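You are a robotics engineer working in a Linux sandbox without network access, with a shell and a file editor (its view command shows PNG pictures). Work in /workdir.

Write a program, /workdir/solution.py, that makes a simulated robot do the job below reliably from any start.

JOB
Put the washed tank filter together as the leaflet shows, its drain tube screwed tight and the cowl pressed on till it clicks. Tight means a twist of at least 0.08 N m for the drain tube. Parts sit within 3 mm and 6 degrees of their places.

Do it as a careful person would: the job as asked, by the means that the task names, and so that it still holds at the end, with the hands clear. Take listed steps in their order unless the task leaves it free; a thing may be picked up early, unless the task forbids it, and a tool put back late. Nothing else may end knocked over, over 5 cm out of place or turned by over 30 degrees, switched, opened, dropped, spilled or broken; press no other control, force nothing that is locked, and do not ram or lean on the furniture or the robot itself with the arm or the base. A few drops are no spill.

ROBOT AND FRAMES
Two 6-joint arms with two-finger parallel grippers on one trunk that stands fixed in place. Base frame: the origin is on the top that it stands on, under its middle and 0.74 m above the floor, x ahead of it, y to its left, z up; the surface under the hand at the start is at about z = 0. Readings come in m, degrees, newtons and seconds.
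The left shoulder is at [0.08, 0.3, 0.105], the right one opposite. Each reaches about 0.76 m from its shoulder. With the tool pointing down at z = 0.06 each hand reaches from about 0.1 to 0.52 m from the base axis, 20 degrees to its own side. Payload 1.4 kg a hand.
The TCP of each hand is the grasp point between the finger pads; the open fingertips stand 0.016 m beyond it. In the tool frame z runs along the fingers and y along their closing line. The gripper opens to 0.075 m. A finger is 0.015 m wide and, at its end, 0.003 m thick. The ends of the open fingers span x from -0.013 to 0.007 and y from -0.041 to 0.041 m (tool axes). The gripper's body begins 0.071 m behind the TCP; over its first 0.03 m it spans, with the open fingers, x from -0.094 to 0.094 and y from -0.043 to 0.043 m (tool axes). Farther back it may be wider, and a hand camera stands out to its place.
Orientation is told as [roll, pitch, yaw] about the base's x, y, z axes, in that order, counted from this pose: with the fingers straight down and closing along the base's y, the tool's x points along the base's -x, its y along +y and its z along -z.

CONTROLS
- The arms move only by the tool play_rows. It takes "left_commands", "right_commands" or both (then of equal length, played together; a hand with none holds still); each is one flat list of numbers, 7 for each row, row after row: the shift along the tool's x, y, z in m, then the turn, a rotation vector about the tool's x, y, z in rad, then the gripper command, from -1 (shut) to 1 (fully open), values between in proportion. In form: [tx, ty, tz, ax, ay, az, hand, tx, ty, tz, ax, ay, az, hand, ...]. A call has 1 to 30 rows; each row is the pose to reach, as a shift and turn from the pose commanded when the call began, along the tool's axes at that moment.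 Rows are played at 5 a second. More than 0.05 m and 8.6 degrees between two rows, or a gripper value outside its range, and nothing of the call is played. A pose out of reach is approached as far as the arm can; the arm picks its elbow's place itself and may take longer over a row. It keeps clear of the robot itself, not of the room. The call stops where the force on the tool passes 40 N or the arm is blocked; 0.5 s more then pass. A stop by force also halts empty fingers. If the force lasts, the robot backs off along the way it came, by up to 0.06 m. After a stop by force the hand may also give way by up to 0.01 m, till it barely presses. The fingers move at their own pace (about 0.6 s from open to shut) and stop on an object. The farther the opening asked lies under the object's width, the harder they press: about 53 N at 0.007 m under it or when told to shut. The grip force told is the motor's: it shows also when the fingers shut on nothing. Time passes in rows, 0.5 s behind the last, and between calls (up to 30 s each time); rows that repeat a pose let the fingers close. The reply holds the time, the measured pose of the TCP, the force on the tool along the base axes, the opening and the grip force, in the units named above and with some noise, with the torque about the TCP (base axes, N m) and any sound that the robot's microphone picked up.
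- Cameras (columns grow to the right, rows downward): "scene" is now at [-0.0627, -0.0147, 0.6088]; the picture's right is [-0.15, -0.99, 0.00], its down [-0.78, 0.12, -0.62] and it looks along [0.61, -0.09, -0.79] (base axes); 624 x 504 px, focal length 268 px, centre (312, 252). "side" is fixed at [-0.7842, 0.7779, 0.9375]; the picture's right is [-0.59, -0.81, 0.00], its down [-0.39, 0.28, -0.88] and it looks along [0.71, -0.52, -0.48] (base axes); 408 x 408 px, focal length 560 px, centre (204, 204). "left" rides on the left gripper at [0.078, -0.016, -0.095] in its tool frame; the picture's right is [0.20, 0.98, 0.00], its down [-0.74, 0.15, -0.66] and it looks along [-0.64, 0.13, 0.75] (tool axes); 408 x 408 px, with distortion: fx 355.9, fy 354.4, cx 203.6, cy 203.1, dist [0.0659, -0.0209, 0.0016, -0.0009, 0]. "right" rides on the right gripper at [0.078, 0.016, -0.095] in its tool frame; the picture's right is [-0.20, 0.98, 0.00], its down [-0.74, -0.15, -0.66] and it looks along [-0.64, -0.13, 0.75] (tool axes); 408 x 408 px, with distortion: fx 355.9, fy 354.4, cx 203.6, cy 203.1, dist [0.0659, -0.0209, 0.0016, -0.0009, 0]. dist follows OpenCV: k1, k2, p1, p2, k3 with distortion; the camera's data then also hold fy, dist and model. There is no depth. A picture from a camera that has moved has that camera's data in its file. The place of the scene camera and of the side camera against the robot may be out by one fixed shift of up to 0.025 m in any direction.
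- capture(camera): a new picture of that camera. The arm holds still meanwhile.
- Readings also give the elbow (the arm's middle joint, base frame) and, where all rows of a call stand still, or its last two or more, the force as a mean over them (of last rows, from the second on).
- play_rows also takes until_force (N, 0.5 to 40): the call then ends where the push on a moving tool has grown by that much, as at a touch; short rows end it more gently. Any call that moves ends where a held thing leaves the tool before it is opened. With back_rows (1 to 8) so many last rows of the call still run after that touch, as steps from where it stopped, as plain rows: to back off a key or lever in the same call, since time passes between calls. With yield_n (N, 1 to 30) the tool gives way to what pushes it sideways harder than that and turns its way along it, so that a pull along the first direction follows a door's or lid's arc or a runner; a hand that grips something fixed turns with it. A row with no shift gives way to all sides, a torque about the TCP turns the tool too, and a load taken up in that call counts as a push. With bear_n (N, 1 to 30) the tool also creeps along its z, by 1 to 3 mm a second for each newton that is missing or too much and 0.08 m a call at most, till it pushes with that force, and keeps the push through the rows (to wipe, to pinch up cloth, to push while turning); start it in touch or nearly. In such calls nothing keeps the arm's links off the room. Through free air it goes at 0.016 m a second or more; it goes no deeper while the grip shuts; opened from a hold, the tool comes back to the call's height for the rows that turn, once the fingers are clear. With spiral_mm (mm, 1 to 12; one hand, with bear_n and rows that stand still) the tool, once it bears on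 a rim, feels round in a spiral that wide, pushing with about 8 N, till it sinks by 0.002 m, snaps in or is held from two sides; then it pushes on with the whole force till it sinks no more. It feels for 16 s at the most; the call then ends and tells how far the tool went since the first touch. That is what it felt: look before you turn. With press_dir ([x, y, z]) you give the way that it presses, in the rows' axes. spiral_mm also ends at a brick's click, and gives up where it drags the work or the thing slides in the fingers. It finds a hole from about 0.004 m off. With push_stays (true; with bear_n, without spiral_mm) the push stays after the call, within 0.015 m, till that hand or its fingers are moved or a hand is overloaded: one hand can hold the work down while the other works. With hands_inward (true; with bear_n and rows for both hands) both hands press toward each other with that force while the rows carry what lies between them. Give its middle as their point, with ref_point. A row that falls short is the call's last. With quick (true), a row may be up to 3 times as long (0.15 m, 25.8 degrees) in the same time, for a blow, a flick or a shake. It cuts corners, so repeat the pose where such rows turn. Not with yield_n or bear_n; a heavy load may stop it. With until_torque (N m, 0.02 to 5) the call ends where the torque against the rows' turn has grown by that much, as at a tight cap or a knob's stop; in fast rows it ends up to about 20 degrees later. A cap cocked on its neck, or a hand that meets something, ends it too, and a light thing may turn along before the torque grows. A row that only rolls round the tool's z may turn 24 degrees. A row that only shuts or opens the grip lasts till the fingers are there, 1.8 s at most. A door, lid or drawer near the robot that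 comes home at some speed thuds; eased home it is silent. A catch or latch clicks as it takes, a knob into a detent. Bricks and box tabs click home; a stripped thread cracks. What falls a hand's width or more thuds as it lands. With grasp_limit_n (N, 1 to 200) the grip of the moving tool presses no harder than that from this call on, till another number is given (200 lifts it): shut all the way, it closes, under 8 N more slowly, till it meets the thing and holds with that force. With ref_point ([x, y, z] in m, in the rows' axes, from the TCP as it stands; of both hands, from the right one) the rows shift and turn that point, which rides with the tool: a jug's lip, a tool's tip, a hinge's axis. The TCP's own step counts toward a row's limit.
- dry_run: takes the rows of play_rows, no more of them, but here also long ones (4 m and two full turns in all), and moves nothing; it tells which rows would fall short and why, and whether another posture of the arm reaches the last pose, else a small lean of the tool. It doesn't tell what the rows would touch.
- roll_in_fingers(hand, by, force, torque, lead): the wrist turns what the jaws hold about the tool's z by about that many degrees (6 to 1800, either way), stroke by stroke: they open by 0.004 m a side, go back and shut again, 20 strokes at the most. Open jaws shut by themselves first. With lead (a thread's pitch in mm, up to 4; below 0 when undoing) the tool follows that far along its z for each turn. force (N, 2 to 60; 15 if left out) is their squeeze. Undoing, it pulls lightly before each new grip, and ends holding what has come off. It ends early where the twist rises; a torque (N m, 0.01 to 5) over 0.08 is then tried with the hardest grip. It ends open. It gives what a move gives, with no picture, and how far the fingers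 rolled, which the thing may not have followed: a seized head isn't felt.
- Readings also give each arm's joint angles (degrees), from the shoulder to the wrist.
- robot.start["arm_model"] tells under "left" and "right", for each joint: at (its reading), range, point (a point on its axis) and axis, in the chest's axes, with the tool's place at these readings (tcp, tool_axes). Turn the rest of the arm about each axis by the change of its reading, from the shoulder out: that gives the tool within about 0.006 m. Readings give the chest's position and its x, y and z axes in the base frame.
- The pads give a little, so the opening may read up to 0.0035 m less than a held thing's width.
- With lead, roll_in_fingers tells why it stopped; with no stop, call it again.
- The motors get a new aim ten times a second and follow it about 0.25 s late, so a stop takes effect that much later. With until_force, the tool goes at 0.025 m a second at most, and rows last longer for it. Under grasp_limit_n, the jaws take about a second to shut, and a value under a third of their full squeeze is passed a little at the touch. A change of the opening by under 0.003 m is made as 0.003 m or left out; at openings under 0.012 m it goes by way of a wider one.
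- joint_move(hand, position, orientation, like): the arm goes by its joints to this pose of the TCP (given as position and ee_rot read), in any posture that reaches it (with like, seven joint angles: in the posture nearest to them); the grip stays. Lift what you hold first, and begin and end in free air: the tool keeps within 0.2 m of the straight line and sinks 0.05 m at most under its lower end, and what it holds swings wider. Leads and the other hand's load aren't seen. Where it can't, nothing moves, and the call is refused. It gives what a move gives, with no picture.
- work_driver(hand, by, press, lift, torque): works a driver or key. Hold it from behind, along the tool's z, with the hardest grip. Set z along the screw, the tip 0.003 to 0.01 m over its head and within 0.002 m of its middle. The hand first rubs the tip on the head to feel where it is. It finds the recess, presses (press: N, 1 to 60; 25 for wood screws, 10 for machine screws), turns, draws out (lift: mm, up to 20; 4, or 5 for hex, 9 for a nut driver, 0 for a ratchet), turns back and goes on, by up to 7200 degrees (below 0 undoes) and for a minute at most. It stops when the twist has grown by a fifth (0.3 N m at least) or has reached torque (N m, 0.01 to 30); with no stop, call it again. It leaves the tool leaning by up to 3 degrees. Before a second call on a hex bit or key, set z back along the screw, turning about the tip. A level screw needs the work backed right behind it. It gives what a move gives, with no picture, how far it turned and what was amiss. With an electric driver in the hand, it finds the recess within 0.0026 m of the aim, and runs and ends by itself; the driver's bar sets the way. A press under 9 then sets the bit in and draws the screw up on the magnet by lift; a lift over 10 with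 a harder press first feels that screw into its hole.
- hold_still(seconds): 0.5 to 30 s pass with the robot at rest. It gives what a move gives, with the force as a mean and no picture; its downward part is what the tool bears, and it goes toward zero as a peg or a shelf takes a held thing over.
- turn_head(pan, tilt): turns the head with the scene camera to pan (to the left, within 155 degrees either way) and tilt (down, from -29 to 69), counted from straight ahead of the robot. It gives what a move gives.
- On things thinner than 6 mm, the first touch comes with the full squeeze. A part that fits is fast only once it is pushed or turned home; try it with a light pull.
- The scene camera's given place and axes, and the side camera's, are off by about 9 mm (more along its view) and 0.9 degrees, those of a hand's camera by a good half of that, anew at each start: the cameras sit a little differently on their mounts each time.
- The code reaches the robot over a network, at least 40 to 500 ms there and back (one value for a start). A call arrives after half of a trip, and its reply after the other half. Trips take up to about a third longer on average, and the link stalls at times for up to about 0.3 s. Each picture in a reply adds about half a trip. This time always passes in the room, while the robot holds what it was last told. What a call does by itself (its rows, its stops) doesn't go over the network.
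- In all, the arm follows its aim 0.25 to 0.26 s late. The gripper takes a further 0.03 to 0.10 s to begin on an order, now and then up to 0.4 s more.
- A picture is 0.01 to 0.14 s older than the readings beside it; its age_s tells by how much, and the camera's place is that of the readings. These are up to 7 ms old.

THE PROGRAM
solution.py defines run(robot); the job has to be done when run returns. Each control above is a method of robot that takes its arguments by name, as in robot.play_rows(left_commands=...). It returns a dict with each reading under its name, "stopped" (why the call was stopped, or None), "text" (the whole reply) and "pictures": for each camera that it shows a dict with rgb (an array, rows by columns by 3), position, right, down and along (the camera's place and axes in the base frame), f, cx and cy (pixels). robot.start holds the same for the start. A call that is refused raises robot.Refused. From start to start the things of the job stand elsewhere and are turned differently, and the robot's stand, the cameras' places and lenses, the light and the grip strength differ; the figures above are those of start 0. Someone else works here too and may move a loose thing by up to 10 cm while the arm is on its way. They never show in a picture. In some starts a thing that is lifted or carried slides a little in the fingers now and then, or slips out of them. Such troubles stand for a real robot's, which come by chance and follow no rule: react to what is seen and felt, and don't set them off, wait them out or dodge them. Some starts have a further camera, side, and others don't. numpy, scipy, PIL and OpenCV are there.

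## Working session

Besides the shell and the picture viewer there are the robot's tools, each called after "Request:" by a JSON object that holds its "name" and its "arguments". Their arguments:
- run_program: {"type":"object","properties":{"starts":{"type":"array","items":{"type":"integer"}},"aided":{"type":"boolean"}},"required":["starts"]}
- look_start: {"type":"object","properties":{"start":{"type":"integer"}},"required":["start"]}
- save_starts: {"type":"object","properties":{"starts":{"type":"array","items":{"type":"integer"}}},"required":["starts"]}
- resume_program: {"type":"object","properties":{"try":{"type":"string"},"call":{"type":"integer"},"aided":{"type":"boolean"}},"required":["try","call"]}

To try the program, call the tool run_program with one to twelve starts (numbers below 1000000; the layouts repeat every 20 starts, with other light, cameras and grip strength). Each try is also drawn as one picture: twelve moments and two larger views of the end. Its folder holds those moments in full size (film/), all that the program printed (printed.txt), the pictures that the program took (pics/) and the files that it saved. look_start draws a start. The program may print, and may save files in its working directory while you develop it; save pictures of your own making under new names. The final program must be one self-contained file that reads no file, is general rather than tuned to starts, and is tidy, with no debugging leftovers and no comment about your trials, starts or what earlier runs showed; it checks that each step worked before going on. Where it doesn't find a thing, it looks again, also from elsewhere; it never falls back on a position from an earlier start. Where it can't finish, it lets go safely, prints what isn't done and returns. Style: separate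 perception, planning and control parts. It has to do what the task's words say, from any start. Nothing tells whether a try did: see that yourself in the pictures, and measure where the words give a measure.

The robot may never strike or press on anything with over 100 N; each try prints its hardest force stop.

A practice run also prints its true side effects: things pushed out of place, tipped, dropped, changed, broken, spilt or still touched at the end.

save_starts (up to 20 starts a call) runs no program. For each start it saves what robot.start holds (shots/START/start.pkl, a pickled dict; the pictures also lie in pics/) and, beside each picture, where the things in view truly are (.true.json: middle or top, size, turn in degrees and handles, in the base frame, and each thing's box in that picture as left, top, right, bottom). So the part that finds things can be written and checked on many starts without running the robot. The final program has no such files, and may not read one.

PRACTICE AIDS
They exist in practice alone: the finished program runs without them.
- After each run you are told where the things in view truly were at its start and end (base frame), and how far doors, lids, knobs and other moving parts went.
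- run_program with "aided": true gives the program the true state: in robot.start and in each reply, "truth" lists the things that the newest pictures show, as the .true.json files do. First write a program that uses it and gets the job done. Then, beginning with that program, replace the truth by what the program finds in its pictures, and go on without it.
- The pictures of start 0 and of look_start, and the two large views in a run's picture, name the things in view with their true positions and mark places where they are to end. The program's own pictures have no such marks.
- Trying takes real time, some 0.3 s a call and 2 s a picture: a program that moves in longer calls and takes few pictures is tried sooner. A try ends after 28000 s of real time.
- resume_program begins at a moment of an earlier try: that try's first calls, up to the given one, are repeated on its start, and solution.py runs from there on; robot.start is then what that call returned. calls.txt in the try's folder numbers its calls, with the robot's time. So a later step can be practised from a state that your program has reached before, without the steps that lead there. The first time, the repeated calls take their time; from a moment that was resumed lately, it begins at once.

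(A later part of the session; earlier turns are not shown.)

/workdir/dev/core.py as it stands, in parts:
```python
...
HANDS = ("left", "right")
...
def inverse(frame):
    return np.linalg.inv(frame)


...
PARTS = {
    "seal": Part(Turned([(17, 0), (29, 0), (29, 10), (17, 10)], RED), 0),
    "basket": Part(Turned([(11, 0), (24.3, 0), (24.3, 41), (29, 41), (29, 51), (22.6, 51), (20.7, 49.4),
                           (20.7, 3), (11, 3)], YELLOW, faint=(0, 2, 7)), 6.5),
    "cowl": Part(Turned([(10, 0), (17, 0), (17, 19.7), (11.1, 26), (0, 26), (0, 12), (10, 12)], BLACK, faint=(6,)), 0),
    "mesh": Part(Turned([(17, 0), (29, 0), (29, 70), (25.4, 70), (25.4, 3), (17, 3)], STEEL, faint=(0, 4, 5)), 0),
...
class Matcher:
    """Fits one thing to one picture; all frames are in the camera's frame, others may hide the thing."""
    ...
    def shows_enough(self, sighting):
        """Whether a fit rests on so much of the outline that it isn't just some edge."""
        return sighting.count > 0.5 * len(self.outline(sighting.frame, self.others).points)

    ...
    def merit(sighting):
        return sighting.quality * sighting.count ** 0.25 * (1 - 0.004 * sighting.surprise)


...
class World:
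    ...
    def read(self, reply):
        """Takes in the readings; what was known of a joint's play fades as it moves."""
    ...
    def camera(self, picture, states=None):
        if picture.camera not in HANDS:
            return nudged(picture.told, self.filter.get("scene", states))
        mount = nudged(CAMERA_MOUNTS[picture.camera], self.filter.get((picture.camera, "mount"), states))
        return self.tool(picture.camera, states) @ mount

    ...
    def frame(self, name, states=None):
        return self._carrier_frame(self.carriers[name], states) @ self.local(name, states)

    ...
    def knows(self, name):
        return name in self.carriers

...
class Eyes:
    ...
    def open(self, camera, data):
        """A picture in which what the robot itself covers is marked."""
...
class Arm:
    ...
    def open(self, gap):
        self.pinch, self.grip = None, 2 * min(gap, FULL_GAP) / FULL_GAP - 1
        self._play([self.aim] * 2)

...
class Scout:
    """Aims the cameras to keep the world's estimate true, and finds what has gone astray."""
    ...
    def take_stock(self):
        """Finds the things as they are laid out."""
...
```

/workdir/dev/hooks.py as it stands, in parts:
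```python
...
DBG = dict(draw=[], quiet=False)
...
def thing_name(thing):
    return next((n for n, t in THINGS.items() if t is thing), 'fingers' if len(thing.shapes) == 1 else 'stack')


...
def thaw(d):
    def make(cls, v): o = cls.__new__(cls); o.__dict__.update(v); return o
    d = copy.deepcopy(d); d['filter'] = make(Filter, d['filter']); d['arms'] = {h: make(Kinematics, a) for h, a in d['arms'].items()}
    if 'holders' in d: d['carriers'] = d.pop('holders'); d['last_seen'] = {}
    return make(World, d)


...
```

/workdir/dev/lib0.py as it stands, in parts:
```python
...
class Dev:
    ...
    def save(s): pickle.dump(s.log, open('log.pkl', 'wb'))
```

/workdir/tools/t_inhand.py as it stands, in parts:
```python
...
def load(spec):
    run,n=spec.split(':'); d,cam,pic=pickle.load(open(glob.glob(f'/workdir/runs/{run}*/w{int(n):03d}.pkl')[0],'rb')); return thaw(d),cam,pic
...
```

```bash
cd /workdir && cat tools/vq.py | head -40; cat tools/t_scene.py; ls runs/038_start132/pics | head -8; python3 - <<'E'
from PIL import Image
import glob
ims=[]
for s in (132,138,159):
    f=sorted(glob.glob(f'/workdir/runs/038_start{s}/pics/*scene*.png'))
    print(f[:3])
    im=Image.open(f[1] if len(f)>1 else f[0]).convert('RGB').crop((200,150,480,360)).resize((700,525),Image.LANCZOS)
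    ims.append(im)
o=Image.new('RGB',(2100,525))
for i,im in enumerate(ims): o.paste(im,(700*i,0))
o.save('/tmp/s.png')
E
```

```text
import cv2,numpy as np,sys,glob
# vq.py cols width run:n[f][c] ...  first overlay at or after call n (f: the find one; s: scene, cropped; h: a hand's)
cols=int(sys.argv[1]); W=int(sys.argv[2]); ims=[]
for a in sys.argv[3:]:
    run,n=a.split(':'); run=sorted(glob.glob(f"/workdir/runs/{run}*"))[0]; k=int(n.rstrip('fsh'))
    fs=[f for f in sorted(glob.glob(run+'/v*.jpg')) if int(f.split('/')[-1][1:4])>=k and ('f' in n)==f.endswith('_f.jpg') and ('s' not in n or 'scene' in f) and ('h' not in n or 'scene' not in f)]
    f=fs[0]; im=cv2.imread(f)
    if 'scene' in f: im=im[130:490,190:550]
    im=cv2.resize(im,(W,W),interpolation=cv2.INTER_AREA if im.shape[0]>W else cv2.INTER_CUBIC); cv2.putText(im,run[-2:]+':'+f.split('/')[-1][1:-4],(4,16),0,.55,(0,0,255),2); ims.append(im)
while len(ims)%cols: ims.append(ims[0]*0)
cv2.imwrite('/tmp/s.png',np.vstack([np.hstack(ims[i:i+cols]) for i in range(0,len(ims),cols)]))
exec(open('/workdir/tools/ld.py').read())
import sys
ims=[]; DBG['quiet']=True
class R:
    def capture(s,camera): return dict(pictures={camera:s.start['pictures'][camera]})
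    def turn_head(s,**k): pass
os.chdir('/tmp')
for s in map(int,sys.argv[1:]):
    st=pickle.load(open(f'/workdir/shots/{s}/start.pkl','rb')); w=World(st); r=R(); r.start=st; LOG['pic']=None; sc=Scout(r,w,{}); sc.park=lambda *a:None; t=time.time()
    sc.take_stock(); p=sc.picture
    if s<20: pickle.dump(freeze(w),open(f'/workdir/dev/world{s}.pkl','wb'))
    c=p.project(apply(inverse(w.camera(p)),w.frame('board')[:3,3]+[0.02,.08,0])) if w.knows('board') else np.array([300,250])
    im,tx=overlay(p,1.8,(c[0]-105,c[1]-70,c[0]+105,c[1]+90)); ims.append(im); print(s,re.sub(r'\* | s0| n\d+','',tx),fmt(w.frame('tube'),w.frame('board')) if w.knows('tube') else None,'%.1fs'%(time.time()-t),flush=True)
sheet(ims,5)
000_left.json
000_left.png
000_right.json
000_right.png
000_scene.json
000_scene.png
000_side.json
000_side.png
['/workdir/runs/038_start132/pics/000_scene.png', '/workdir/runs/038_start132/pics/005_scene.png', '/workdir/runs/038_start132/pics/006_scene.png']
['/workdir/runs/038_start138/pics/000_scene.png', '/workdir/runs/038_start138/pics/005_scene.png', '/workdir/runs/038_start138/pics/006_scene.png']
['/workdir/runs/038_start159/pics/000_scene.png', '/workdir/runs/038_start159/pics/005_scene.png', '/workdir/runs/038_start159/pics/006_scene.png']
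```

View /tmp/s.png

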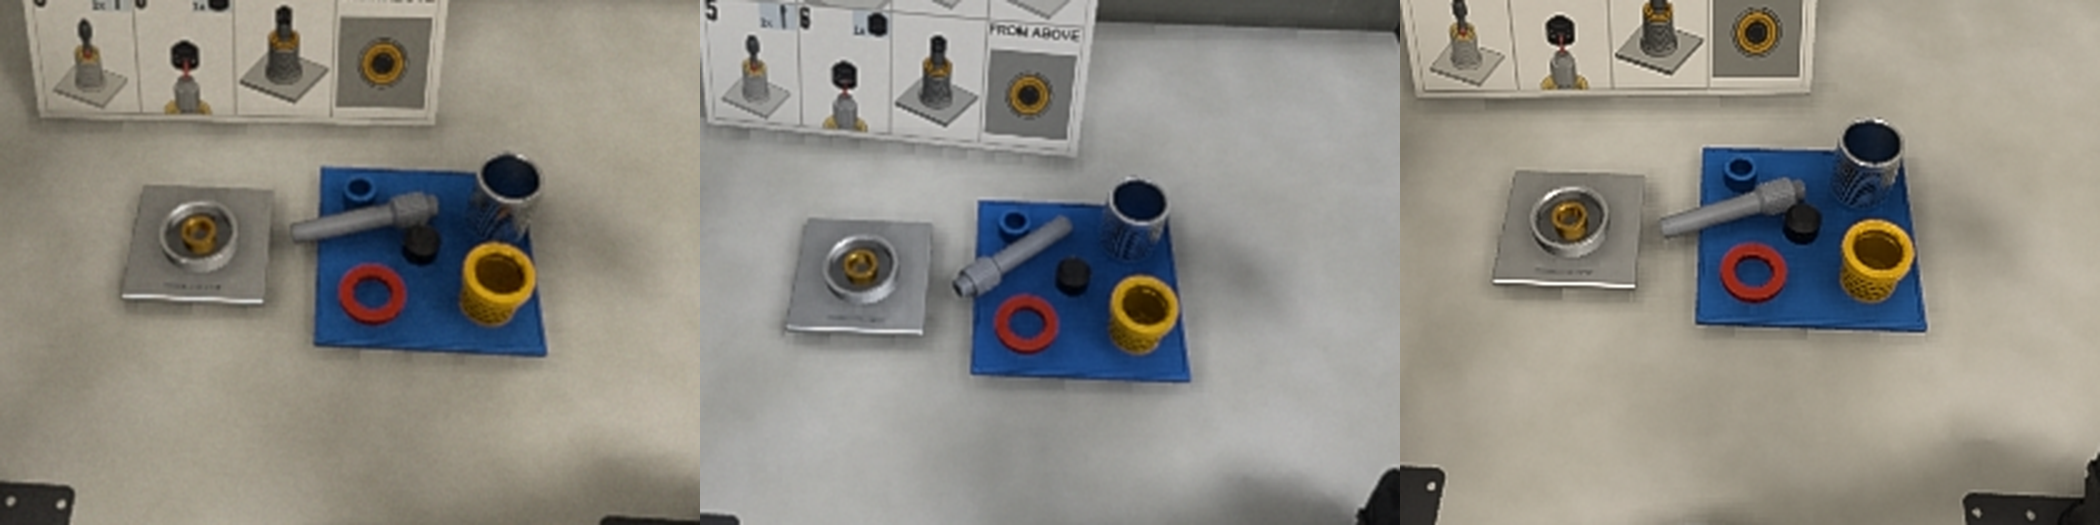

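```bash
cd /workdir && for r in runs/03[678]_*; do echo -n "$r "; grep -m1 "find mesh" $r/trace.txt | cut -c1-110; done; cat tools/ld.py | head -60; cat dev/hooks.py | head -150
```

```text
runs/036_start100    #4 find mesh up in scene span 0.13 -> q0.46 [ 368.63 -145.98    8.2 ] axis [-0.01  0.03] (0.1s)
runs/036_start101    #4 find mesh up in scene span 0.13 -> q0.55 [239.01 -71.01   8.19] axis [-0.07  0.14] (0.1s)
runs/036_start102    #4 find mesh up in scene span 0.13 -> q0.58 [ 330.53 -141.85    8.19] axis [-0.02  0.06] (0.1s)
runs/036_start103    #4 find mesh up in scene span 0.13 -> q0.50 [ 375.64 -141.74    8.2 ] axis [-0.    0.05] (0.1s)
runs/036_start104    #4 find mesh up in scene span 0.13 -> q0.52 [ 375.28 -109.57    8.19] axis [0.01 0.11] (0.2s)
runs/036_start105    #4 find mesh up in scene span 0.13 -> q0.54 [ 370.34 -150.11    8.19] axis [0.02 0.08] (0.1s)
runs/036_start106    #4 find mesh up in scene span 0.13 -> q0.52 [ 359.85 -122.57    8.19] axis [-0.    0.12] (0.1s)
runs/036_start107    #4 find mesh up in scene span 0.13 -> q0.52 [ 393.96 -143.19    8.2 ] axis [-0.05  0.08] (0.2s)
runs/036_start108    #4 find mesh up in scene span 0.13 -> q0.61 [ 377.1  -142.69    8.19] axis [-0.    0.13] (0.2s)
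runs/036_start109    #4 find mesh up in scene span 0.13 -> q0.58 [ 373.33 -133.22    8.19] axis [-0.01  0.05] (0.2s)
runs/036_start110    #4 find mesh up in scene span 0.13 -> q0.57 [ 297.41 -159.41    8.19] axis [0.03 0.09] (0.1s)
runs/036_start111    #4 find mesh up in scene span 0.13 -> q0.48 [ 376.13 -155.03    8.2 ] axis [-0.02  0.07] (0.1s)
runs/037_start104    #4 find mesh up in scene span 0.13 -> q0.53 [ 374.79 -109.84    8.19] axis [0.   0.05] (0.2s)
runs/037_start112    #4 find mesh up in scene span 0.13 -> q0.55 [ 353.63 -158.48    8.2 ] axis [0.01 0.08] (0.2s)
runs/037_start113    #4 find mesh up in scene span 0.13 -> q0.41 [ 385.33 -104.89    8.2 ] axis [-0.01 -0.  ] (0.2s)
runs/037_start114    #4 find mesh up in scene span 0.13 -> q0.47 [343.7 -57.5   8.2] axis [-0.02  0.08] (0.2s)
runs/037_start115    #4 find mesh up in scene span 0.13 -> q0.53 [ 345.85 -121.36    8.19] axis [0.02 0.1 ] (0.2s)
runs/037_start116    #4 find mesh up in scene span 0.13 -> q0.46 [395.55 -95.09   8.2 ] axis [-0.02 -0.02] (0.2s)
runs/037_start117    #4 find mesh up in scene span 0.13 -> q0.51 [ 401.5  -129.18    8.19] axis [0.   0.07] (0.2s)
runs/037_start118    #4 find mesh up in scene span 0.13 -> q0.52 [ 346.63 -140.11    8.19] axis [-0.02  0.14] (0.2s)
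runs/037_start119    #4 find mesh up in scene span 0.13 -> q0.52 [ 375.64 -116.56    8.2 ] axis [-0.    0.05] (0.1s)
runs/037_start121    #4 find mesh up in scene span 0.13 -> q0.52 [212.44 -76.04   8.19] axis [-0.08  0.02] (0.2s)
runs/037_start124    #4 find mesh up in scene span 0.13 -> q0.49 [ 346.03 -124.48    8.19] axis [0.02 0.  ] (0.2s)
runs/037_start127    #4 find mesh up in scene span 0.13 -> q0.50 [ 384.05 -144.37    8.2 ] axis [0.   0.06] (0.1s)
runs/038_start130    #4 find mesh up in scene span 0.13 -> q0.50 [ 314.17 -154.64    8.19] axis [0.01 0.08] (0.2s)
runs/038_start132    #4 find mesh up in scene span 0.13 -> q0.51 [253.13 -31.19   8.2 ] axis [0.01 0.13] (0.2s)
runs/038_start133    #4 find mesh up in scene span 0.13 -> q0.50 [ 385.61 -114.12    8.2 ] axis [-0.01  0.05] (0.2s)
runs/038_start134    #4 find mesh up in scene span 0.13 -> q0.55 [347.06 -37.26   8.19] axis [-0.04  0.08] (0.2s)
runs/038_start136    #4 find mesh up in scene span 0.13 -> q0.61 [ 353.02 -104.03    8.2 ] axis [-0.06  0.07] (0.2s)
runs/038_start138    #4 find mesh up in scene span 0.13 -> q0.46 [233.37  -3.85   8.2 ] axis [ 0.   -0.05] (0.2s)
runs/038_start139    #4 find mesh up in scene span 0.13 -> q0.50 [ 358.1  -155.06    8.2 ] axis [-0.02  0.09] (0.2s)
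runs/038_start141    #4 find mesh up in scene span 0.13 -> q0.55 [205.08 -96.54   8.19] axis [0.02 0.1 ] (0.2s)
runs/038_start143    #4 find mesh up in scene span 0.13 -> q0.54 [ 408.07 -126.44    8.19] axis [-0.01  0.08] (0.2s)
runs/038_start147    #4 find mesh up in scene span 0.13 -> q0.57 [ 371.7  -158.05    8.19] axis [-0.07  0.05] (0.2s)
runs/038_start156    #4 find mesh up in scene span 0.13 -> q0.58 [ 363.27 -121.6     8.2 ] axis [-0.05  0.02] (0.2s)
runs/038_start159    #4 find mesh up in scene span 0.13 -> q0.52 [284.25 -17.77   8.21] axis [0.04 0.05] (0.2s)
import os
exec(compile(open('/workdir/dev/core.py').read()+open('/workdir/dev/hooks.py').read(),'/tmp/all.py','exec'))
open('/tmp/all.py','w').write(open('/workdir/dev/core.py').read()+open('/workdir/dev/hooks.py').read())
def sheet(ims,cols,path='/tmp/s.png'):
    h=max(i.shape[0] for i in ims); w=max(i.shape[1] for i in ims)
    ims=[np.pad(i,((0,h-i.shape[0]),(0,w-i.shape[1]),(0,0))) for i in ims]
    while len(ims)%cols: ims.append(np.zeros_like(ims[0]))
    cv2.imwrite(path,np.vstack([np.hstack(ims[i:i+cols]) for i in range(0,len(ims),cols)]))
def plot(x,y,title='',c=None,size=(260,240),line=False):
    x,y=np.asarray(x,float),np.asarray(y,float); W,H=size; im=np.full((H,W,3),255,np.uint8)
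    lo=np.array([x.min(),y.min()]); hi=np.array([x.max(),y.max()]); pad=(hi-lo)*.06+1e-9; lo-=pad; hi+=pad
    P=lambda a,b:(int(30+(a-lo[0])/(hi[0]-lo[0])*(W-34)),int(H-16-(b-lo[1])/(hi[1]-lo[1])*(H-32)))
    for k in (0,1):
        s=10**np.floor(np.log10((hi[k]-lo[k])/2.5)); s*=max(m for m in (1,2,5) if s*m<=(hi[k]-lo[k])/2.5)
        for v in np.arange(np.ceil(lo[k]/s)*s,hi[k],s):
            a,b=(P(v,lo[1]),P(v,hi[1])) if k==0 else (P(lo[0],v),P(hi[0],v))
            cv2.line(im,a,b,(120,)*3 if abs(v)<s/9 else (220,)*3); cv2.putText(im,'%.3g'%(round(v/s)*s),(a[0]-8,H-4) if k==0 else (0,a[1]+3),0,.33,(0,0,0),1,cv2.LINE_AA)
    for i in range(len(x)):
        col=(0,0,0) if c is None else [(255,0,0),(0,160,0),(0,0,255),(200,0,200),(0,160,200)][int(c[i])%5]
        cv2.circle(im,P(x[i],y[i]),2,col,-1,cv2.LINE_AA)
        if line and i: cv2.line(im,P(x[i-1],y[i-1]),P(x[i],y[i]),(150,)*3)
    cv2.putText(im,title,(34,12),0,.42,(0,0,200),1,cv2.LINE_AA); return im


# ---------------- development hooks (not part of the final program) ----------------
import pickle, time, re
np.set_printoptions(precision=2, suppress=True, linewidth=200)
DBG = dict(draw=[], quiet=False)


def _wrap(cls, name):
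    def deco(f):
        orig = getattr(cls, name)
        setattr(cls, name, lambda self, *a, **k: f(orig, self, *a, **k))
    return deco


def thing_name(thing):
    return next((n for n, t in THINGS.items() if t is thing), 'fingers' if len(thing.shapes) == 1 else 'stack')


def _note(self, s, kind):
    if s is not None:
        o = self.in_view(self.outline(s.frame, self.others), s.frame)
        if len(o.points):
            px, nm = self.picture.draw(o, s.frame)
            DBG['draw'].append((thing_name(self.thing), kind, s, px, self.picture.agreement(px[None], nm[None])[0]))
    return s


@_wrap(Matcher, 'track')
def _(orig, self, *a, **k): return _note(self, orig(self, *a, **k), 't')


@_wrap(Eyes, '_track')
def _(orig, self, picture, name, placed):  
    n = len(DBG['draw']); DBG['last'] = None
    out = orig(self, picture, name, placed)
    new = DBG['draw'][n:]
    keep = [d for d in new if d[2] is DBG['last']]
    if keep and keep[0] is not new[0]: keep = [(keep[0][0] + '!(%.2f)' % new[0][2].quality,) + keep[0][1:]]
    DBG['draw'][n:] = keep
    return out


@_wrap(Eyes, '_accept')
def _(orig, self, f, s):
    DBG['last'] = s
    return orig(self, f, s)


@_wrap(Eyes, 'find')
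def _(orig, self, picture, name, stances, middle, span, *a, **k):
    t = time.process_time(); q = orig(self, picture, name, stances, middle, span, *a, **k); w = self.world
    if q:
        m = self._matcher(picture, name, picture.free()); f = self._frame_of(picture, name)(None)
        _note(m, Sighting(f, 0, 0, q, 0, 0), 'S')
    if not DBG['quiet']:
        print('   #%d find %s %s in %s span %.2f -> q%.2f %s (%.1fs)' % (LOG['n'], name, ','.join(s[:2] for s in stances), picture.camera, span, q, fmt(w.frame(name)) if q else '', time.process_time() - t))
    if 'job' in LOG and not LOG.get('looking'):
        keep = list(DBG['draw']); cv2.imwrite('v%03d_%s_f.jpg' % (LOG['n'], picture.camera), overlay(picture, 1.5 if picture.camera in HANDS else 1.2)[0], [1, 92]); DBG['draw'] = keep
    return q


def overlay(picture, k=1.5, crop=None):
    im = (np.clip(picture.rgb[:, :, ::-1] * 200, 0, 255) * (0.6 + 0.4 * picture.free()[..., None])).astype(np.uint8)
    im = cv2.resize(im, None, fx=k, fy=k, interpolation=cv2.INTER_CUBIC)
    text = []
    for name, kind, s, px, ag in DBG['draw']:
        ok = s.quality > Eyes.GOOD and s.surprise < 60
        for (u, v), a in zip(px, ag):
            cv2.circle(im, (int(((u + .5) * k - .5) * 16), int(((v + .5) * k - .5) * 16)), 13, (0, 0, 255) if not ok else (0, 255, 0) if a > .4 else (255, 0, 255), -1, cv2.LINE_AA, 4)
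        text.append('%s%s q%.2f n%d s%.0f' % (name, '*' if kind == 'S' else '', s.quality, len(px), s.surprise))
    if crop is not None: im = im[int(crop[1] * k):int(crop[3] * k), int(crop[0] * k):int(crop[2] * k)].copy()
    for i, t in enumerate(text): cv2.putText(im, t, (4, im.shape[0] - 6 - 14 * i), 0, .45, (0, 255, 255), 1, cv2.LINE_AA)
    DBG['draw'] = []
    return im, ' | '.join(text)


def fmt(frame, ref=None):
    f = frame if ref is None else inverse(ref) @ frame
    return '%s axis %s' % (f[:3, 3] * 1e3, f[:2, 2] / DEG if f[2, 2] > .7 else f[:3, 2])


def freeze(w):
    d = copy.deepcopy(vars(w)); d['filter'] = vars(d['filter']); d['arms'] = {h: vars(a) for h, a in d['arms'].items()}
    return d


def thaw(d):
    def make(cls, v): o = cls.__new__(cls); o.__dict__.update(v); return o
    d = copy.deepcopy(d); d['filter'] = make(Filter, d['filter']); d['arms'] = {h: make(Kinematics, a) for h, a in d['arms'].items()}
    if 'holders' in d: d['carriers'] = d.pop('holders'); d['last_seen'] = {}
    return make(World, d)


LOG = dict(calls=[], looks=0, n=0, t0=time.time())


class Spy:
    def __init__(s, robot): s._r = robot; s.start = robot.start; s.Refused = robot.Refused
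    def __getattr__(s, name):
        def call(**k):
            try: r = getattr(s._r, name)(**k)
            finally: LOG['n'] += 1
            LOG['calls'].append((name, k, {a: b for a, b in r.items() if a != 'pictures'}))
            if name == 'capture': LOG['pic'] = r['pictures'][k['camera']]
            elif r.get('stopped') or r.get('heard'):
                print('   #%d %s %s -> STOP %s | HEARD %s' % (LOG['n'], name, {a: b for a, b in k.items() if 'commands' not in a}, r.get('stopped'), r.get('heard')))
            return r
        return call


@_wrap(Job, '__init__')
def _(orig, self, robot):
    LOG['job'] = self; orig(self, Spy(robot))


@_wrap(Scout, '_read')
def _(orig, self, camera):
    w = self.world; a = w.tool(camera) if camera in HANDS else None; DBG['draw'] = []; before = freeze(w)
    LOG['looking'] = True; out = orig(self, camera); LOG['looks'] += 1; LOG['looking'] = False
    im, tx = overlay(self.picture, 1.5 if camera in HANDS else 1.2); cv2.imwrite('v%03d_%s.jpg' % (LOG['n'], camera), im, [1, 88])
    pickle.dump((before, camera, LOG['pic']), open('w%03d.pkl' % LOG['n'], 'wb'))
    print('  #%d look %s corr %s: %s' % (LOG['n'], camera, None if a is None else difference(w.tool(camera), a)[:3] * 1e3, tx))
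    for n in PARTS:
        if w.knows(n) and w.knows('sump') and w.carriers[n] and (n in out or w.holder(n)) and camera in HANDS:
            print('       %s on sump %s' % (n, fmt(w.frame(n), level(w, 'sump', 0))), ('in hand ' + fmt(w.local(n))) if w.holder(n) else '')
    return out


@_wrap(Arm, '_call')
def _(orig, self, aims, **k):
    q0, a0 = self.world.joints[self.hand].copy(), self.aim.copy()
    out = orig(self, aims, **k)
    LOG.setdefault('plays', []).append(dict(hand=self.hand, q0=q0, a0=a0, aims=np.array(aims), q1=self.world.joints[self.hand].copy(), ok=out, k=k, held=self.world.carried(self.hand), n=LOG['n']))
    if LOG.get('pressing'):
        r = self.reply; print('     pressed: tip', (self.fingertips - self.world.frame('sump')[:3, 3]) * 1e3, 'F', r.get(self.hand + '_mean force'), r[self.hand + '_ft_force'], 'T', r[self.hand + '_wrist_torque'], 'lag', (self.aim - self.world.joints[self.hand]) / DEG)
    return out


def _trace(name):
    @_wrap(Arm, name)
    def _(orig, self, *a, **k):
        LOG['depth'] = LOG.get('depth', 0) + 1; n0 = LOG['n']; LOG['pressing'] = name == 'press'
        try: out = orig(self, *a, **k)
        finally: LOG['depth'] -= 1
        if not LOG['depth']:
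            r, h = self.reply, self.hand; g = a[0] if a and np.shape(a[0]) == (4, 4) and name != 'swing' else None
            print('  #%d %s %s(%d)%s' % (LOG['n'], h, name, LOG['n'] - n0, '' if out is None else ' -> %s' % out), 'at', self.tool[:3, 3] * 1e3, '' if g is None else 'miss %s' % (difference(self.tool, g) * np.r_[[1e3] * 3, [1 / DEG] * 3]),
                  'F', r[h + '_ft_force'], 'Tz', r[h + '_wrist_torque'][2], 'gap %.1f' % (self.gap * 1e3), r[h + '_grip_force'])
        return out
```

```bash
cd /workdir && cat src/2_models.py
```

```text
# ======================================================================================
# Models of the parts and of the robot's body (sizes in mm)
# ======================================================================================

PLAIN, RED, YELLOW, BLUE, BLACK, GREY, STEEL = range(7)


class Outline(namedtuple("Outline", "points along outward rim tint")):
    """Points on a model's edges; rim marks those on its silhouette."""

    @classmethod
    def of(cls, points, along, outward, rim, tint):
        count = len(points)
        return cls(points, np.broadcast_to(along, (count, 3)), np.broadcast_to(outward, (count, 3)),
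                   np.broadcast_to(rim, count), np.full(count, tint))

    @classmethod
    def joined(cls, outlines):
        return cls(*map(np.concatenate, zip(*outlines)))

    def take(self, which):
        return Outline(*(field[which] for field in self))

    def thinned(self, most):
        return self.take(slice(None, None, len(self.points) // most + 1))


def box_distance(beyond):
    """Signed distance from a box, given how far points lie beyond each pair of its faces."""
    return np.sqrt(sum(np.maximum(b, 0) ** 2 for b in beyond)) + np.minimum(np.maximum.reduce(beyond), 0)


class Turned:
    """A body of revolution: corners (radius, height) counter-clockwise; faint ones leave no clear edge from above."""

    def __init__(self, corners, tint=PLAIN, faint=(), at=(0, 0, 0)):
        self.corners, self.tint, self.faint, self.at = np.array(corners) * MM, tint, faint, np.array(at) * MM
        self.sides = np.roll(self.corners, -1, 0) - self.corners
        self.normals = unit(self.sides[:, ::-1] * [1, -1])
        self.drums = [(max(r, r + dr), z, z + dz) for (r, z), (dr, dz) in zip(self.corners, self.sides) if dz > 0]

    def moved_to(self, point):
        twin = copy.copy(self)
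        twin.at = point
        return twin

    def skin(self):
        """Points on the outside."""
        ring = about(2, np.arange(12) * 30 * DEG)[:, :, 0]
        return self.at + np.concatenate([ring * r + UP * z for r, low, high in self.drums
                                         for z in np.linspace(low, high, int((high - low) / 0.02) + 2)])

    def distance(self, points):
        points = points - self.at
        radius, height = np.hypot(points[..., 0], points[..., 1]), points[..., 2]
        return np.minimum.reduce([box_distance([radius - r, np.maximum(low - height, height - high)])
                                  for r, low, high in self.drums])

    def hides(self, eye, points):
        """Which points lie behind the body as seen from the eye."""
        rays, eye = points - eye, eye - self.at
        a, b, c = rays[:, 0] ** 2 + rays[:, 1] ** 2, rays[:, :2] @ eye[:2], eye[:2] @ eye[:2]
        hidden = np.zeros(len(rays), bool)
        for (r, z), (dr, dz) in zip(self.corners, self.sides):
            if dz == 0:
                t = (z - eye[2]) / (rays[:, 2] + 1e-12)
                radius = np.sqrt(np.abs(a * t * t + 2 * b * t + c))
                hidden |= (t > 0) & (t < 0.995) & ((radius - r) * (radius - r - dr) < 0)
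                continue
            slope, level = dr / dz * rays[:, 2], r + dr / dz * (eye[2] - z)
            square, half = a - slope ** 2 + 1e-15, b - level * slope
            gap = half ** 2 - square * (c - level ** 2)
            for sign in (-1, 1):
                t = (sign * np.sqrt(np.abs(gap)) - half) / square
                share = (eye[2] + t * rays[:, 2] - z) / dz
                hidden |= (gap > 0) & (t > 0) & (t < 0.995) & (share >= 0) & (share <= 1)
        return hidden

    def outline(self, eye, step):
        eye, pieces = eye - self.at, []
        for i, (r, z) in enumerate(self.corners):
            before, after = self.normals[i - 1], self.normals[i]
            if r > 0 and (i not in self.faint or eye[2] < z == 0):
                spokes = about(2, np.linspace(0, 2 * np.pi, max(12, int(2 * np.pi * r / step)), endpoint=False))
                points = spokes @ [r, 0, z]
                faces = [spokes @ [n[0], 0, n[1]] for n in (before, after)]
                first, second = (((eye - points) * face).sum(1) > 0 for face in faces)
                convex = before[0] * after[1] > before[1] * after[0]
                ring = Outline.of(points + self.at, spokes[:, :, 1], unit(sum(faces)), first != second, self.tint)
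                pieces.append(ring.take(first | second if convex else first & second))
            count = int(np.linalg.norm(self.sides[i]) / step)
            cosine = (after[0] * r - after[1] * (eye[2] - z)) / (after[0] * np.hypot(*eye[:2]) + 1e-12)
            if after[0] > 0.3 and count and abs(cosine) < 1:
                flank = [r, z] + np.outer((np.arange(count) + 0.5) / count, self.sides[i])
                for spoke in about(2, np.arctan2(eye[1], eye[0]) + np.arccos(cosine) * np.array([-1, 1])):
                    plane = spoke[:, ::2].T
                    pieces.append(Outline.of(flank @ plane + self.at, unit(self.sides[i]) @ plane,
                                             after @ plane, True, self.tint))
        return Outline.joined(pieces)


class Slab:
    """A square plate: corners (half width, height) of its edge, from the bottom up."""

    def __init__(self, corners, tint=PLAIN):
        self.corners, self.tint = np.array(corners) * MM, tint
        self.half, self.top = self.corners.max(0)

    def distance(self, points):
        return box_distance([np.abs(points[..., 0]) - self.half, np.abs(points[..., 1]) - self.half,
                             points[..., 2] - self.top])

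    def borders(self):
        """The corners of four strips that hold the plate's edges."""
        strip = np.array([*itertools.product((self.half - 7 * MM, self.half), (-self.half, self.half), (0, self.top))])
        return apply(spun(np.arange(4) * 90 * DEG), strip)

    def hides(self, eye, points):
        return np.zeros(len(points), bool)

    def outline(self, eye, step):
        pieces, run = [], np.arange(5 * MM - self.half, self.half - 5 * MM, 1.5 * step)
        for side in about(2, np.arange(4) * 90 * DEG):
            rise = np.arctan2(eye[2] - self.corners[:, 1], eye @ side[:, 0] - self.corners[:, 0])
            half, height = self.corners[rise.argmax()]
            outward = side @ [np.sin(rise.max()), 0, -np.cos(rise.max())]
            pieces.append(Outline.of(side @ [half, 0, height] + np.outer(run, side[:, 1]), side[:, 1],
                                     outward, True, self.tint))
        return Outline.joined(pieces)


class Fingers:
    """The silhouette of the open fingers in their own hand's camera, in the tool frame."""

    CORNERS = np.array([[6.1, 24.4, -52], [5.8, 7.5, -10.9], [5.6, 2.7, 16.8], [5, 0, 16.4],
                        [-5.4, 0, 16.4], [-18.1, 0, 2.35], [-53.7, 2.5, -37]]) * MM
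    OUTWARD = unit(np.array([[1, 1, 0], [1, 1, 0], [1, 0, 1], [0, -1, 1], [-1, -1, 1], [-1, -1, 1]]))

    def __init__(self, gap):
        self.gap = gap

    def hides(self, eye, points):
        return np.zeros(len(points), bool)

    def outline(self, eye, step):
        pieces = []
        for mirror in np.array([[1, 1, 1], [1, -1, 1]]):
            corners = (self.CORNERS + [0, self.gap / 2, 0]) * mirror
            for start, side, outward in zip(corners, np.diff(corners, axis=0), self.OUTWARD * mirror):
                count = int(np.linalg.norm(side) / step) + 1
                points = start + np.outer((np.arange(count) + 0.5) / count, side)
                pieces.append(Outline.of(points, unit(side), outward, True, BLACK))
        return Outline.joined(pieces)


class Thing:
    """A rigid thing made of shapes."""

    def __init__(self, *shapes):
        self.shapes = shapes

    def distance(self, points):
        return np.minimum.reduce([shape.distance(points) for shape in self.shapes])

    def hides(self, eye, points):
        return np.logical_or.reduce([shape.hides(eye, points) for shape in self.shapes])

    def outline(self, eye, step):
        """The edges that the thing does not hide itself."""
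        outline = Outline.joined([shape.outline(eye, step) for shape in self.shapes])
        return outline.take(~self.hides(eye, outline.points + 0.1 * MM * outline.outward))


class Part(Thing):
    """A round loose part; its frame lies in the middle of its bottom face."""

    def __init__(self, shape, lying_slope):
        super().__init__(shape)
        self.radius, self.height = shape.corners.max(0)
        self.skin, self.lying_slope = shape.skin(), lying_slope * DEG


PARTS = {
    "seal": Part(Turned([(17, 0), (29, 0), (29, 10), (17, 10)], RED), 0),
    "basket": Part(Turned([(11, 0), (24.3, 0), (24.3, 41), (29, 41), (29, 51), (22.6, 51), (20.7, 49.4),
                           (20.7, 3), (11, 3)], YELLOW, faint=(0, 2, 7)), 6.5),
    "cowl": Part(Turned([(10, 0), (17, 0), (17, 19.7), (11.1, 26), (0, 26), (0, 12), (10, 12)], BLACK, faint=(6,)), 0),
    "mesh": Part(Turned([(17, 0), (29, 0), (29, 70), (25.4, 70), (25.4, 3), (17, 3)], STEEL, faint=(0, 4, 5)), 0),
    "tube": Part(Turned([(0, 0), (10, 0), (10, 95), (15, 99.1), (15, 127), (9.8, 127), (9.8, 137.7), (8.5, 138.45),
                         (7.6, 138.45), (0, 138.45)], GREY, faint=(2, 5, 7)), 2.9),
}
BOARD = Slab([(99.5, 0), (99.8, 1.6), (100, 7), (98.5, 8.2)], BLUE)
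HOLDER = Turned([(11.5, 8), (16, 8), (16, 28), (11.5, 28)], faint=(0, 1), at=(58, 62, 0))
PLATE = Slab([(64.5, 0), (65, 1), (65, 9), (64, 10)])
WALL = Turned([(30.7, 10), (36, 10), (36, 28), (32.1, 28), (30.7, 25.5)], faint=(0,))
BOSS = Turned([(10.6, 10), (15.7, 10), (15.7, 28), (11.8, 28), (10.6, 26.3)], YELLOW, faint=(0,))
SLABS = {"board": BOARD, "sump": PLATE}
THINGS = {"board": Thing(BOARD, HOLDER), "sump": Thing(PLATE, WALL, BOSS), **PARTS}

# How a part can come to rest on the stack: its foot's height in its place, that on the rim above, and its greatest lean there.
STACK_RESTS = {"seal": (10, 28, 30), "mesh": (20, 28, 12), "basket": (50, 91, 30), "tube": (14, 54, 30), "cowl": (140, 153, 20)}

CAMERA_MOUNTS = {"left": pose([0.078, -0.016, -0.0945], turn([-0.5989, -0.4883, 1.3038])),
                 "right": pose([0.078, 0.016, -0.0945], turn([-0.5147, -0.6318, 1.6902]))}
TABLE_MIDDLE, TABLE_SPAN = np.array([0.32, 0, 0]), np.array([0.31, 0.5, 0])
HEAD_POST = np.array([[0, 0, 0.03], [-0.02, 0, 0.2], [-0.05, 0, 0.4], [-0.07, 0, 0.6]])


def gripper_blocks(hand, gap):
    """The gripper as convex blocks of 8 corners in the tool frame: the fingers', then the body's and the camera's."""
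    def block(*sections):
        return [[x, y, z] for z, xs, ys in sections for x in xs for y in ys]

    finger = [(16.6, -5.4, 2.8), (2.4, -18.1, 5.2), (-10.9, -31, 7.5), (-37, -58, 18.2), (-50, -94, 26), (-65, -94, 29)]
    inner, side = gap / 2 / MM, np.sign(CAMERA_MOUNTS[hand][1, 3])
    fingers = [block(*[(z, (far, 6), (sign * inner, sign * (inner + thick))) for z, far, thick in pair])
               for sign in (-1, 1) for pair in zip(finger, finger[1:])]
    body = [block((-64, (-94, 7), (-52, 52)), (-100, (-94, 7), (-52, 52))),
            block((-100, (-76, -12), (-32, 32)), (-150, (-76, -12), (-32, 32))),
            block((-105, (-12, 70), (0, side * 30)), (-125, (-12, 70), (0, side * 30))),
            block((-89, (70, 104), (0, side * 36)), (-123, (70, 104), (0, side * 36)))]
    return np.array(fingers) * MM, np.array(body) * MM


def arm_balls(arm, joints):
    """Middles and radii of balls that cover an arm from its foot to its wrist."""
    bones = arm.skeleton(joints)
    foot = np.broadcast_to(arm.base * [1, 1, 0.3], bones[..., :1, :].shape)
    shares = np.linspace(0, 1, 5, endpoint=False)[:, None]
    links = [bones[..., i, None, :] * (1 - shares) + bones[..., i + 1, None, :] * shares for i in (0, 1)]
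    radii = np.r_[55, 55, 45, 42, 42, 45, 55, 45, 40, 40, 40, 45, 45] * MM
    return np.concatenate([foot, *links, bones[..., 2:, :]], -2), radii
```

```bash
cd /workdir && ls runs/038_start132 | head -20; python3 tools/vq.py 3 660 038_start132:4f 038_start138:4f 038_start159:4f; sed -n 150,260p dev/hooks.py
```

```text
calls.txt
ck004.pkl
ck005.pkl
ck014.pkl
ck015.pkl
ck023.pkl
ck024.pkl
ck032.pkl
ck033.pkl
ck041.pkl
ck042.pkl
ck050.pkl
ck051.pkl
ck059.pkl
ck060.pkl
ck068.pkl
ck069.pkl
ck077.pkl
ck078.pkl
ck086.pkl
        return out


for _n in ('travel', 'move', 'settle', 'open', 'grasp', 'press', 'swing'): _trace(_n)
_plan_next_move, _plan_strokes, _plan_tamping = plan_next_move, plan_strokes, plan_tamping


def plan_next_move(world, name, *a, **k):
    t = time.process_time(); g, seat = _plan_next_move(world, name, *a, **k); T = world.frame(name) @ g.tool
    print('GRASP', name, stance_of(world.frame(name)), g.hand, 'cost %.1f' % g.cost, 'tilt %.0f' % (np.arccos(-g.tool[2, 2]) / DEG), 'h %.0f' % (apply(g.tool, [0, 0, FINGERTIP])[2] * 1e3), 'q', (world.arms[g.hand].solve(T)[0] / DEG).round(),
          'home' if seat.mouths else 'REST ' + fmt(seat.frame), '%.1fs' % (time.process_time() - t))
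    return g, seat


def plan_strokes(world):
    h, tool, angle = _plan_strokes(world)
    print('STROKES', h, 'tilt %.0f' % (np.arccos(-tool[2, 2]) / DEG), 'angle %.0f' % (angle / DEG), 'q', (world.arms[h].solve(level(world, 'sump', 0) @ tool)[0] / DEG).round())
    return h, tool, angle


def plan_tamping(world, across):
    h, tool = _plan_tamping(world, across)
    print('TAMP', h, 'tilt %.0f' % (np.arccos(-tool[2, 2]) / DEG), 'q', (world.arms[h].solve(level(world, 'sump', 0) @ tool)[0] / DEG).round())
    return h, tool


def _announce(cls, name, save=False):
    @_wrap(cls, name)
    def _(orig, self, *a, **k):
        print('== #%d %s %s  (%.0fs)' % (LOG['n'], name, a[0] if a and isinstance(a[0], str) else '', time.time() - LOG['t0']))
        if save: checkpoint(LOG['job'], name)
        out = orig(self, *a, **k)
        if out is not None: print('== #%d %s -> %s' % (LOG['n'], name, out))
        return out


for _n in ('fit', 'recover', 'tamp_seal', 'screw_tube', 'put'): _announce(Job, _n, True)
for _n in ('nip', 'leave', 'enter'): _announce(Job, _n)
_announce(Scout, 'locate')


def checkpoint(job, tag=''):
    arms = {h: {k: v for k, v in vars(a).items() if k not in ('robot', 'world', 'kinematics', 'reply')} for h, a in job.arms.items()}
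    rest = {k: v for k, v in vars(job).items() if isinstance(v, (set, list, int, float, str, bool, np.bool_))}
    pickle.dump((freeze(job.world), arms, rest, job.scout.oriented), open('ck%03d.pkl' % LOG['n'], 'wb'))


def resume(robot, run, n):
    import glob
    w, arms, rest, oriented = pickle.load(open(glob.glob('/workdir/runs/%s*/ck%03d.pkl' % (run, n))[0], 'rb'))
    job = Job.__new__(Job); spy = Spy(robot); job.world = thaw(w); vars(job).update(rest); LOG['n'] = n; LOG['job'] = job
    job.troubles = (StepFailed, robot.Refused); LOG['calls'] = [None] * n
    if 'left_position' in robot.start: job.world.read(robot.start)
    job.arms = {h: Arm(spy, job.world, h) for h in HANDS}
    for h in HANDS: vars(job.arms[h]).update(arms[h])
    job.scout = Scout(spy, job.world, job.arms); job.scout.oriented = oriented; job.scout.take_stock = lambda: None
    f0 = sorted(glob.glob('/workdir/runs/%s*/v*_scene.jpg' % run))[0]; job.scout.first_overview = Picture('scene', pickle.load(open(f0[:-14] + 'w' + f0[-13:-10] + '.pkl', 'rb'))[2])
    return job


_run = run


def run(robot):
    import contextlib
    try:
        with open('trace.txt', 'w', buffering=1) as f, contextlib.redirect_stdout(f):
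            try: _run(robot)
            finally: print('== end #%d looks %d  %.0fs' % (LOG['n'], LOG['looks'], time.time() - LOG['t0']))
    finally:
        n = 0
        for line in open('trace.txt'):
            m = re.search(r'#(\d+)', line); n = m[1] if m else n
            if re.match(r'Setback|Giving|Not done|The tank|== end|.*nip ->', line): print('#%s' % n, line.strip())
        w = LOG['job'].world
        print(' '.join('%s %s' % (k, np.round(w.local(k)[:3, 3] * 1e3, 1).tolist()) for k in w.carried('sump')))
        pickle.dump({k: v for k, v in LOG.items() if k in ('calls', 'plays')}, open('log.pkl', 'wb'))
```

View /tmp/s.png

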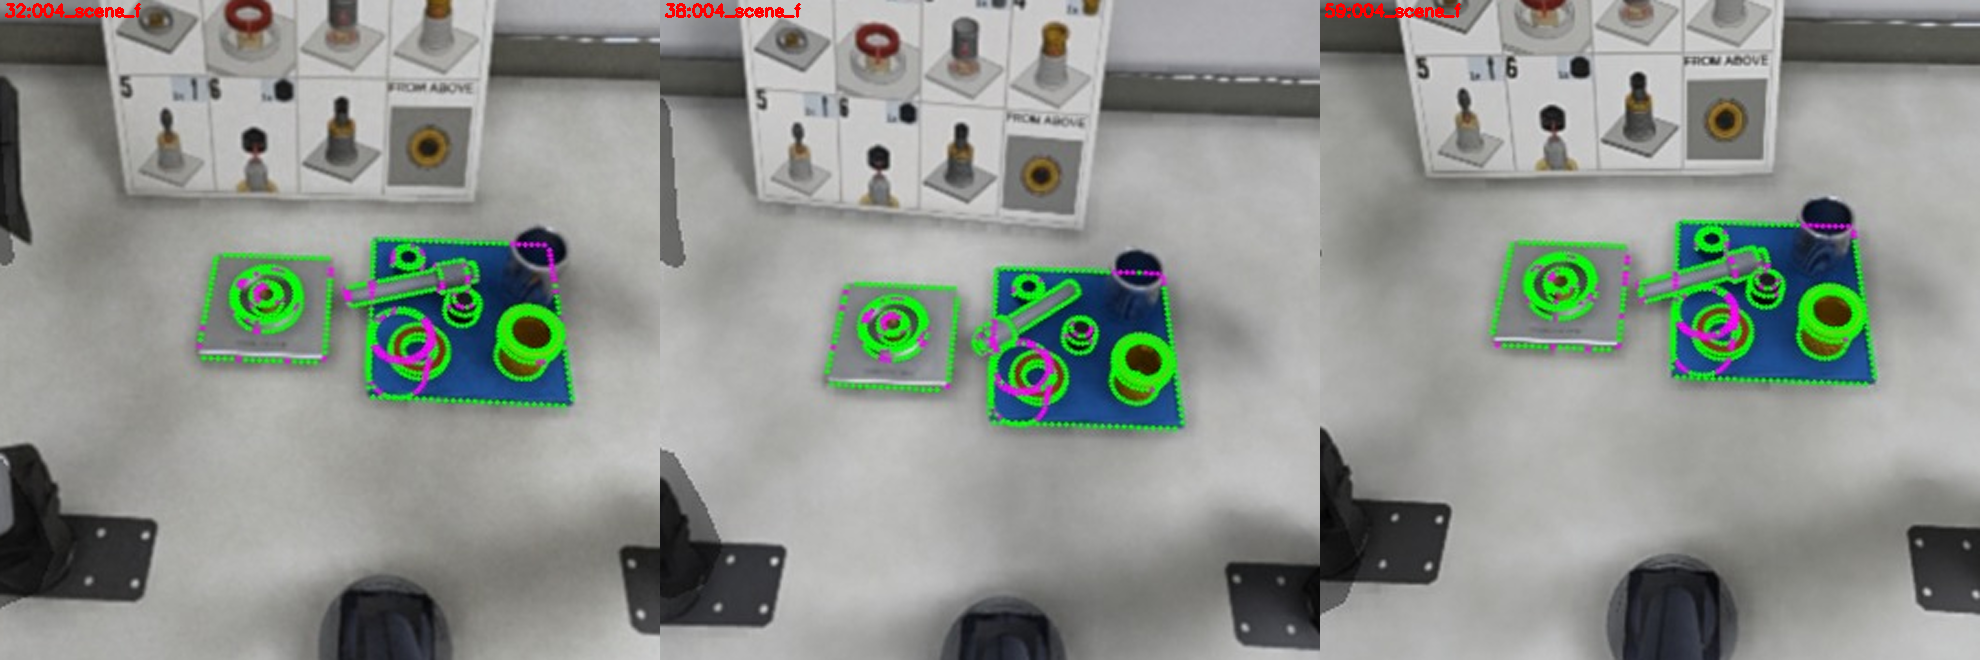

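```bash
cd /workdir && cat > tools/t_stock.py <<'E'
# replays the first overview of past runs; prints for each part the best fit and the best rival elsewhere
exec(open('/workdir/tools/ld.py').read())
import sys,glob
DBG['quiet']=True
os.chdir('/tmp')
FITS=[]
_ref=Matcher.refine
def ref(self,*a,**k):
    s=_ref(self,*a,**k)
    if s and self.shows_enough(s): FITS.append((thing_name(self.thing),s))
    return s
Matcher.refine=ref
class R:
    def capture(s,camera): return dict(pictures={camera:s.pic})
    def turn_head(s,**k): pass
seen=set()
for pat in sys.argv[1:]:
  for r in sorted(glob.glob(f'/workdir/runs/{pat}*')):
    if not os.path.exists(r+'/w004.pkl'): continue
    before,cam,pic=pickle.load(open(r+'/w004.pkl','rb'))
    if cam!='scene' or before['carriers']: continue
    w=thaw(before); rb=R(); rb.pic=pic; rb.start=dict(pictures={h:None for h in HANDS})
    sc=Scout(rb,w,{}); sc.park=lambda *a:None; sc.eyes.calibrate=lambda *a:None
    sc._read=lambda c: setattr(sc,'picture',sc.eyes.open(c,pic))
    FITS.clear(); sc.take_stock(); cam=w.camera(sc.picture); out=[]
    for n in PARTS:
        if not w.knows(n): out.append(f'{n} MISSING'); continue
        fs=[(np.linalg.norm((cam@s.frame)[:3,3]-w.frame(n)[:3,3]),Matcher.merit(s),s.quality) for k,s in FITS if k==n]
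        own=max([f for f in fs if f[0]<.015],key=lambda f:f[1]); riv=max([f for f in fs if f[0]>=.03],key=lambda f:f[1],default=(0,0,0))
        p=(inverse(w.frame('board'))@w.frame(n))[:2,3]*1e3
        out.append(f'{n} ({p[0]:.0f},{p[1]:.0f}) q{own[2]:.2f} m{own[1]:.2f}/{riv[1]:.2f}' if n in('mesh',) or riv[1]>.75*own[1] else '')
    print(r[-12:],' '.join(out),flush=True)
E
(python3 tools/t_stock.py 038 037 > /tmp/a.txt 2>&1 &  python3 tools/t_stock.py 036 03[345] > /tmp/b.txt 2>&1; wait); cat /tmp/a.txt /tmp/b.txt | tr -s ' '
```

```text
038_start130 mesh (39,-65) q0.50 m1.53/1.25 
038_start132 mesh (-74,72) q0.51 m1.51/1.39 tube (7,125) q0.66 m1.99/1.62
038_start133 mesh (49,-52) q0.50 m1.50/1.33 
038_start134 mesh (45,-69) q0.55 m1.71/1.16 
038_start136 mesh (50,-52) q0.61 m2.02/0.90 
038_start138 mesh (-76,70) q0.46 m1.34/1.23 
038_start139 mesh (49,-53) q0.50 m1.56/1.45 
038_start141 mesh (50,-52) q0.55 m1.85/1.02 tube (36,-6) q0.79 m2.49/2.09
038_start143 mesh (50,-52) q0.54 m1.68/1.24 
038_start147 mesh (59,-55) q0.57 m1.89/1.14 
038_start156 mesh (49,-52) q0.58 m1.89/1.04 
038_start159 mesh (-71,70) q0.52 m1.55/1.49 
037_start104 mesh (49,-53) q0.53 m1.66/0.96 
037_start112 mesh (35,-67) q0.55 m1.65/1.36 tube (7,125) q0.61 m1.71/1.39
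037_start113 mesh (48,-53) q0.41 m1.26/1.08 
037_start114 mesh (46,-69) q0.47 m1.47/0.84 
037_start115 mesh (31,-66) q0.53 m1.66/0.84 
037_start116 mesh (48,-53) q0.46 m1.39/1.02 
037_start117 mesh (49,-53) q0.51 m1.58/1.19 
037_start118 mesh (49,-52) q0.52 m1.71/1.35 
037_start119 mesh (49,-54) q0.52 m1.58/1.14 tube (-10,136) q0.62 m1.75/1.48
037_start121 mesh (50,-52) q0.52 m1.69/0.75 tube (37,-7) q0.74 m2.23/2.03
037_start124 mesh (47,-53) q0.49 m1.59/0.99 
037_start127 mesh (59,-55) q0.50 m1.51/1.27 
036_start100 mesh (48,-53) q0.46 m1.41/0.99 
036_start101 mesh (50,-52) q0.55 m1.84/1.06 tube (37,-6) q0.76 m2.37/2.04
036_start102 mesh (50,-52) q0.58 m1.80/1.21 
036_start103 mesh (49,-53) q0.50 m1.55/1.11 
036_start104 mesh (49,-53) q0.52 m1.64/1.00 
036_start105 mesh (49,-52) q0.54 m1.80/1.25 
036_start106 mesh (49,-53) q0.52 m1.65/1.25 
036_start107 mesh (59,-55) q0.52 m1.68/1.08 
036_start108 mesh (50,-53) q0.61 m1.95/1.37 
036_start109 mesh (49,-53) q0.58 m1.84/0.91 
036_start110 mesh (39,-65) q0.57 m1.77/1.06 
036_start111 mesh (48,-52) q0.48 m1.49/1.19 
```

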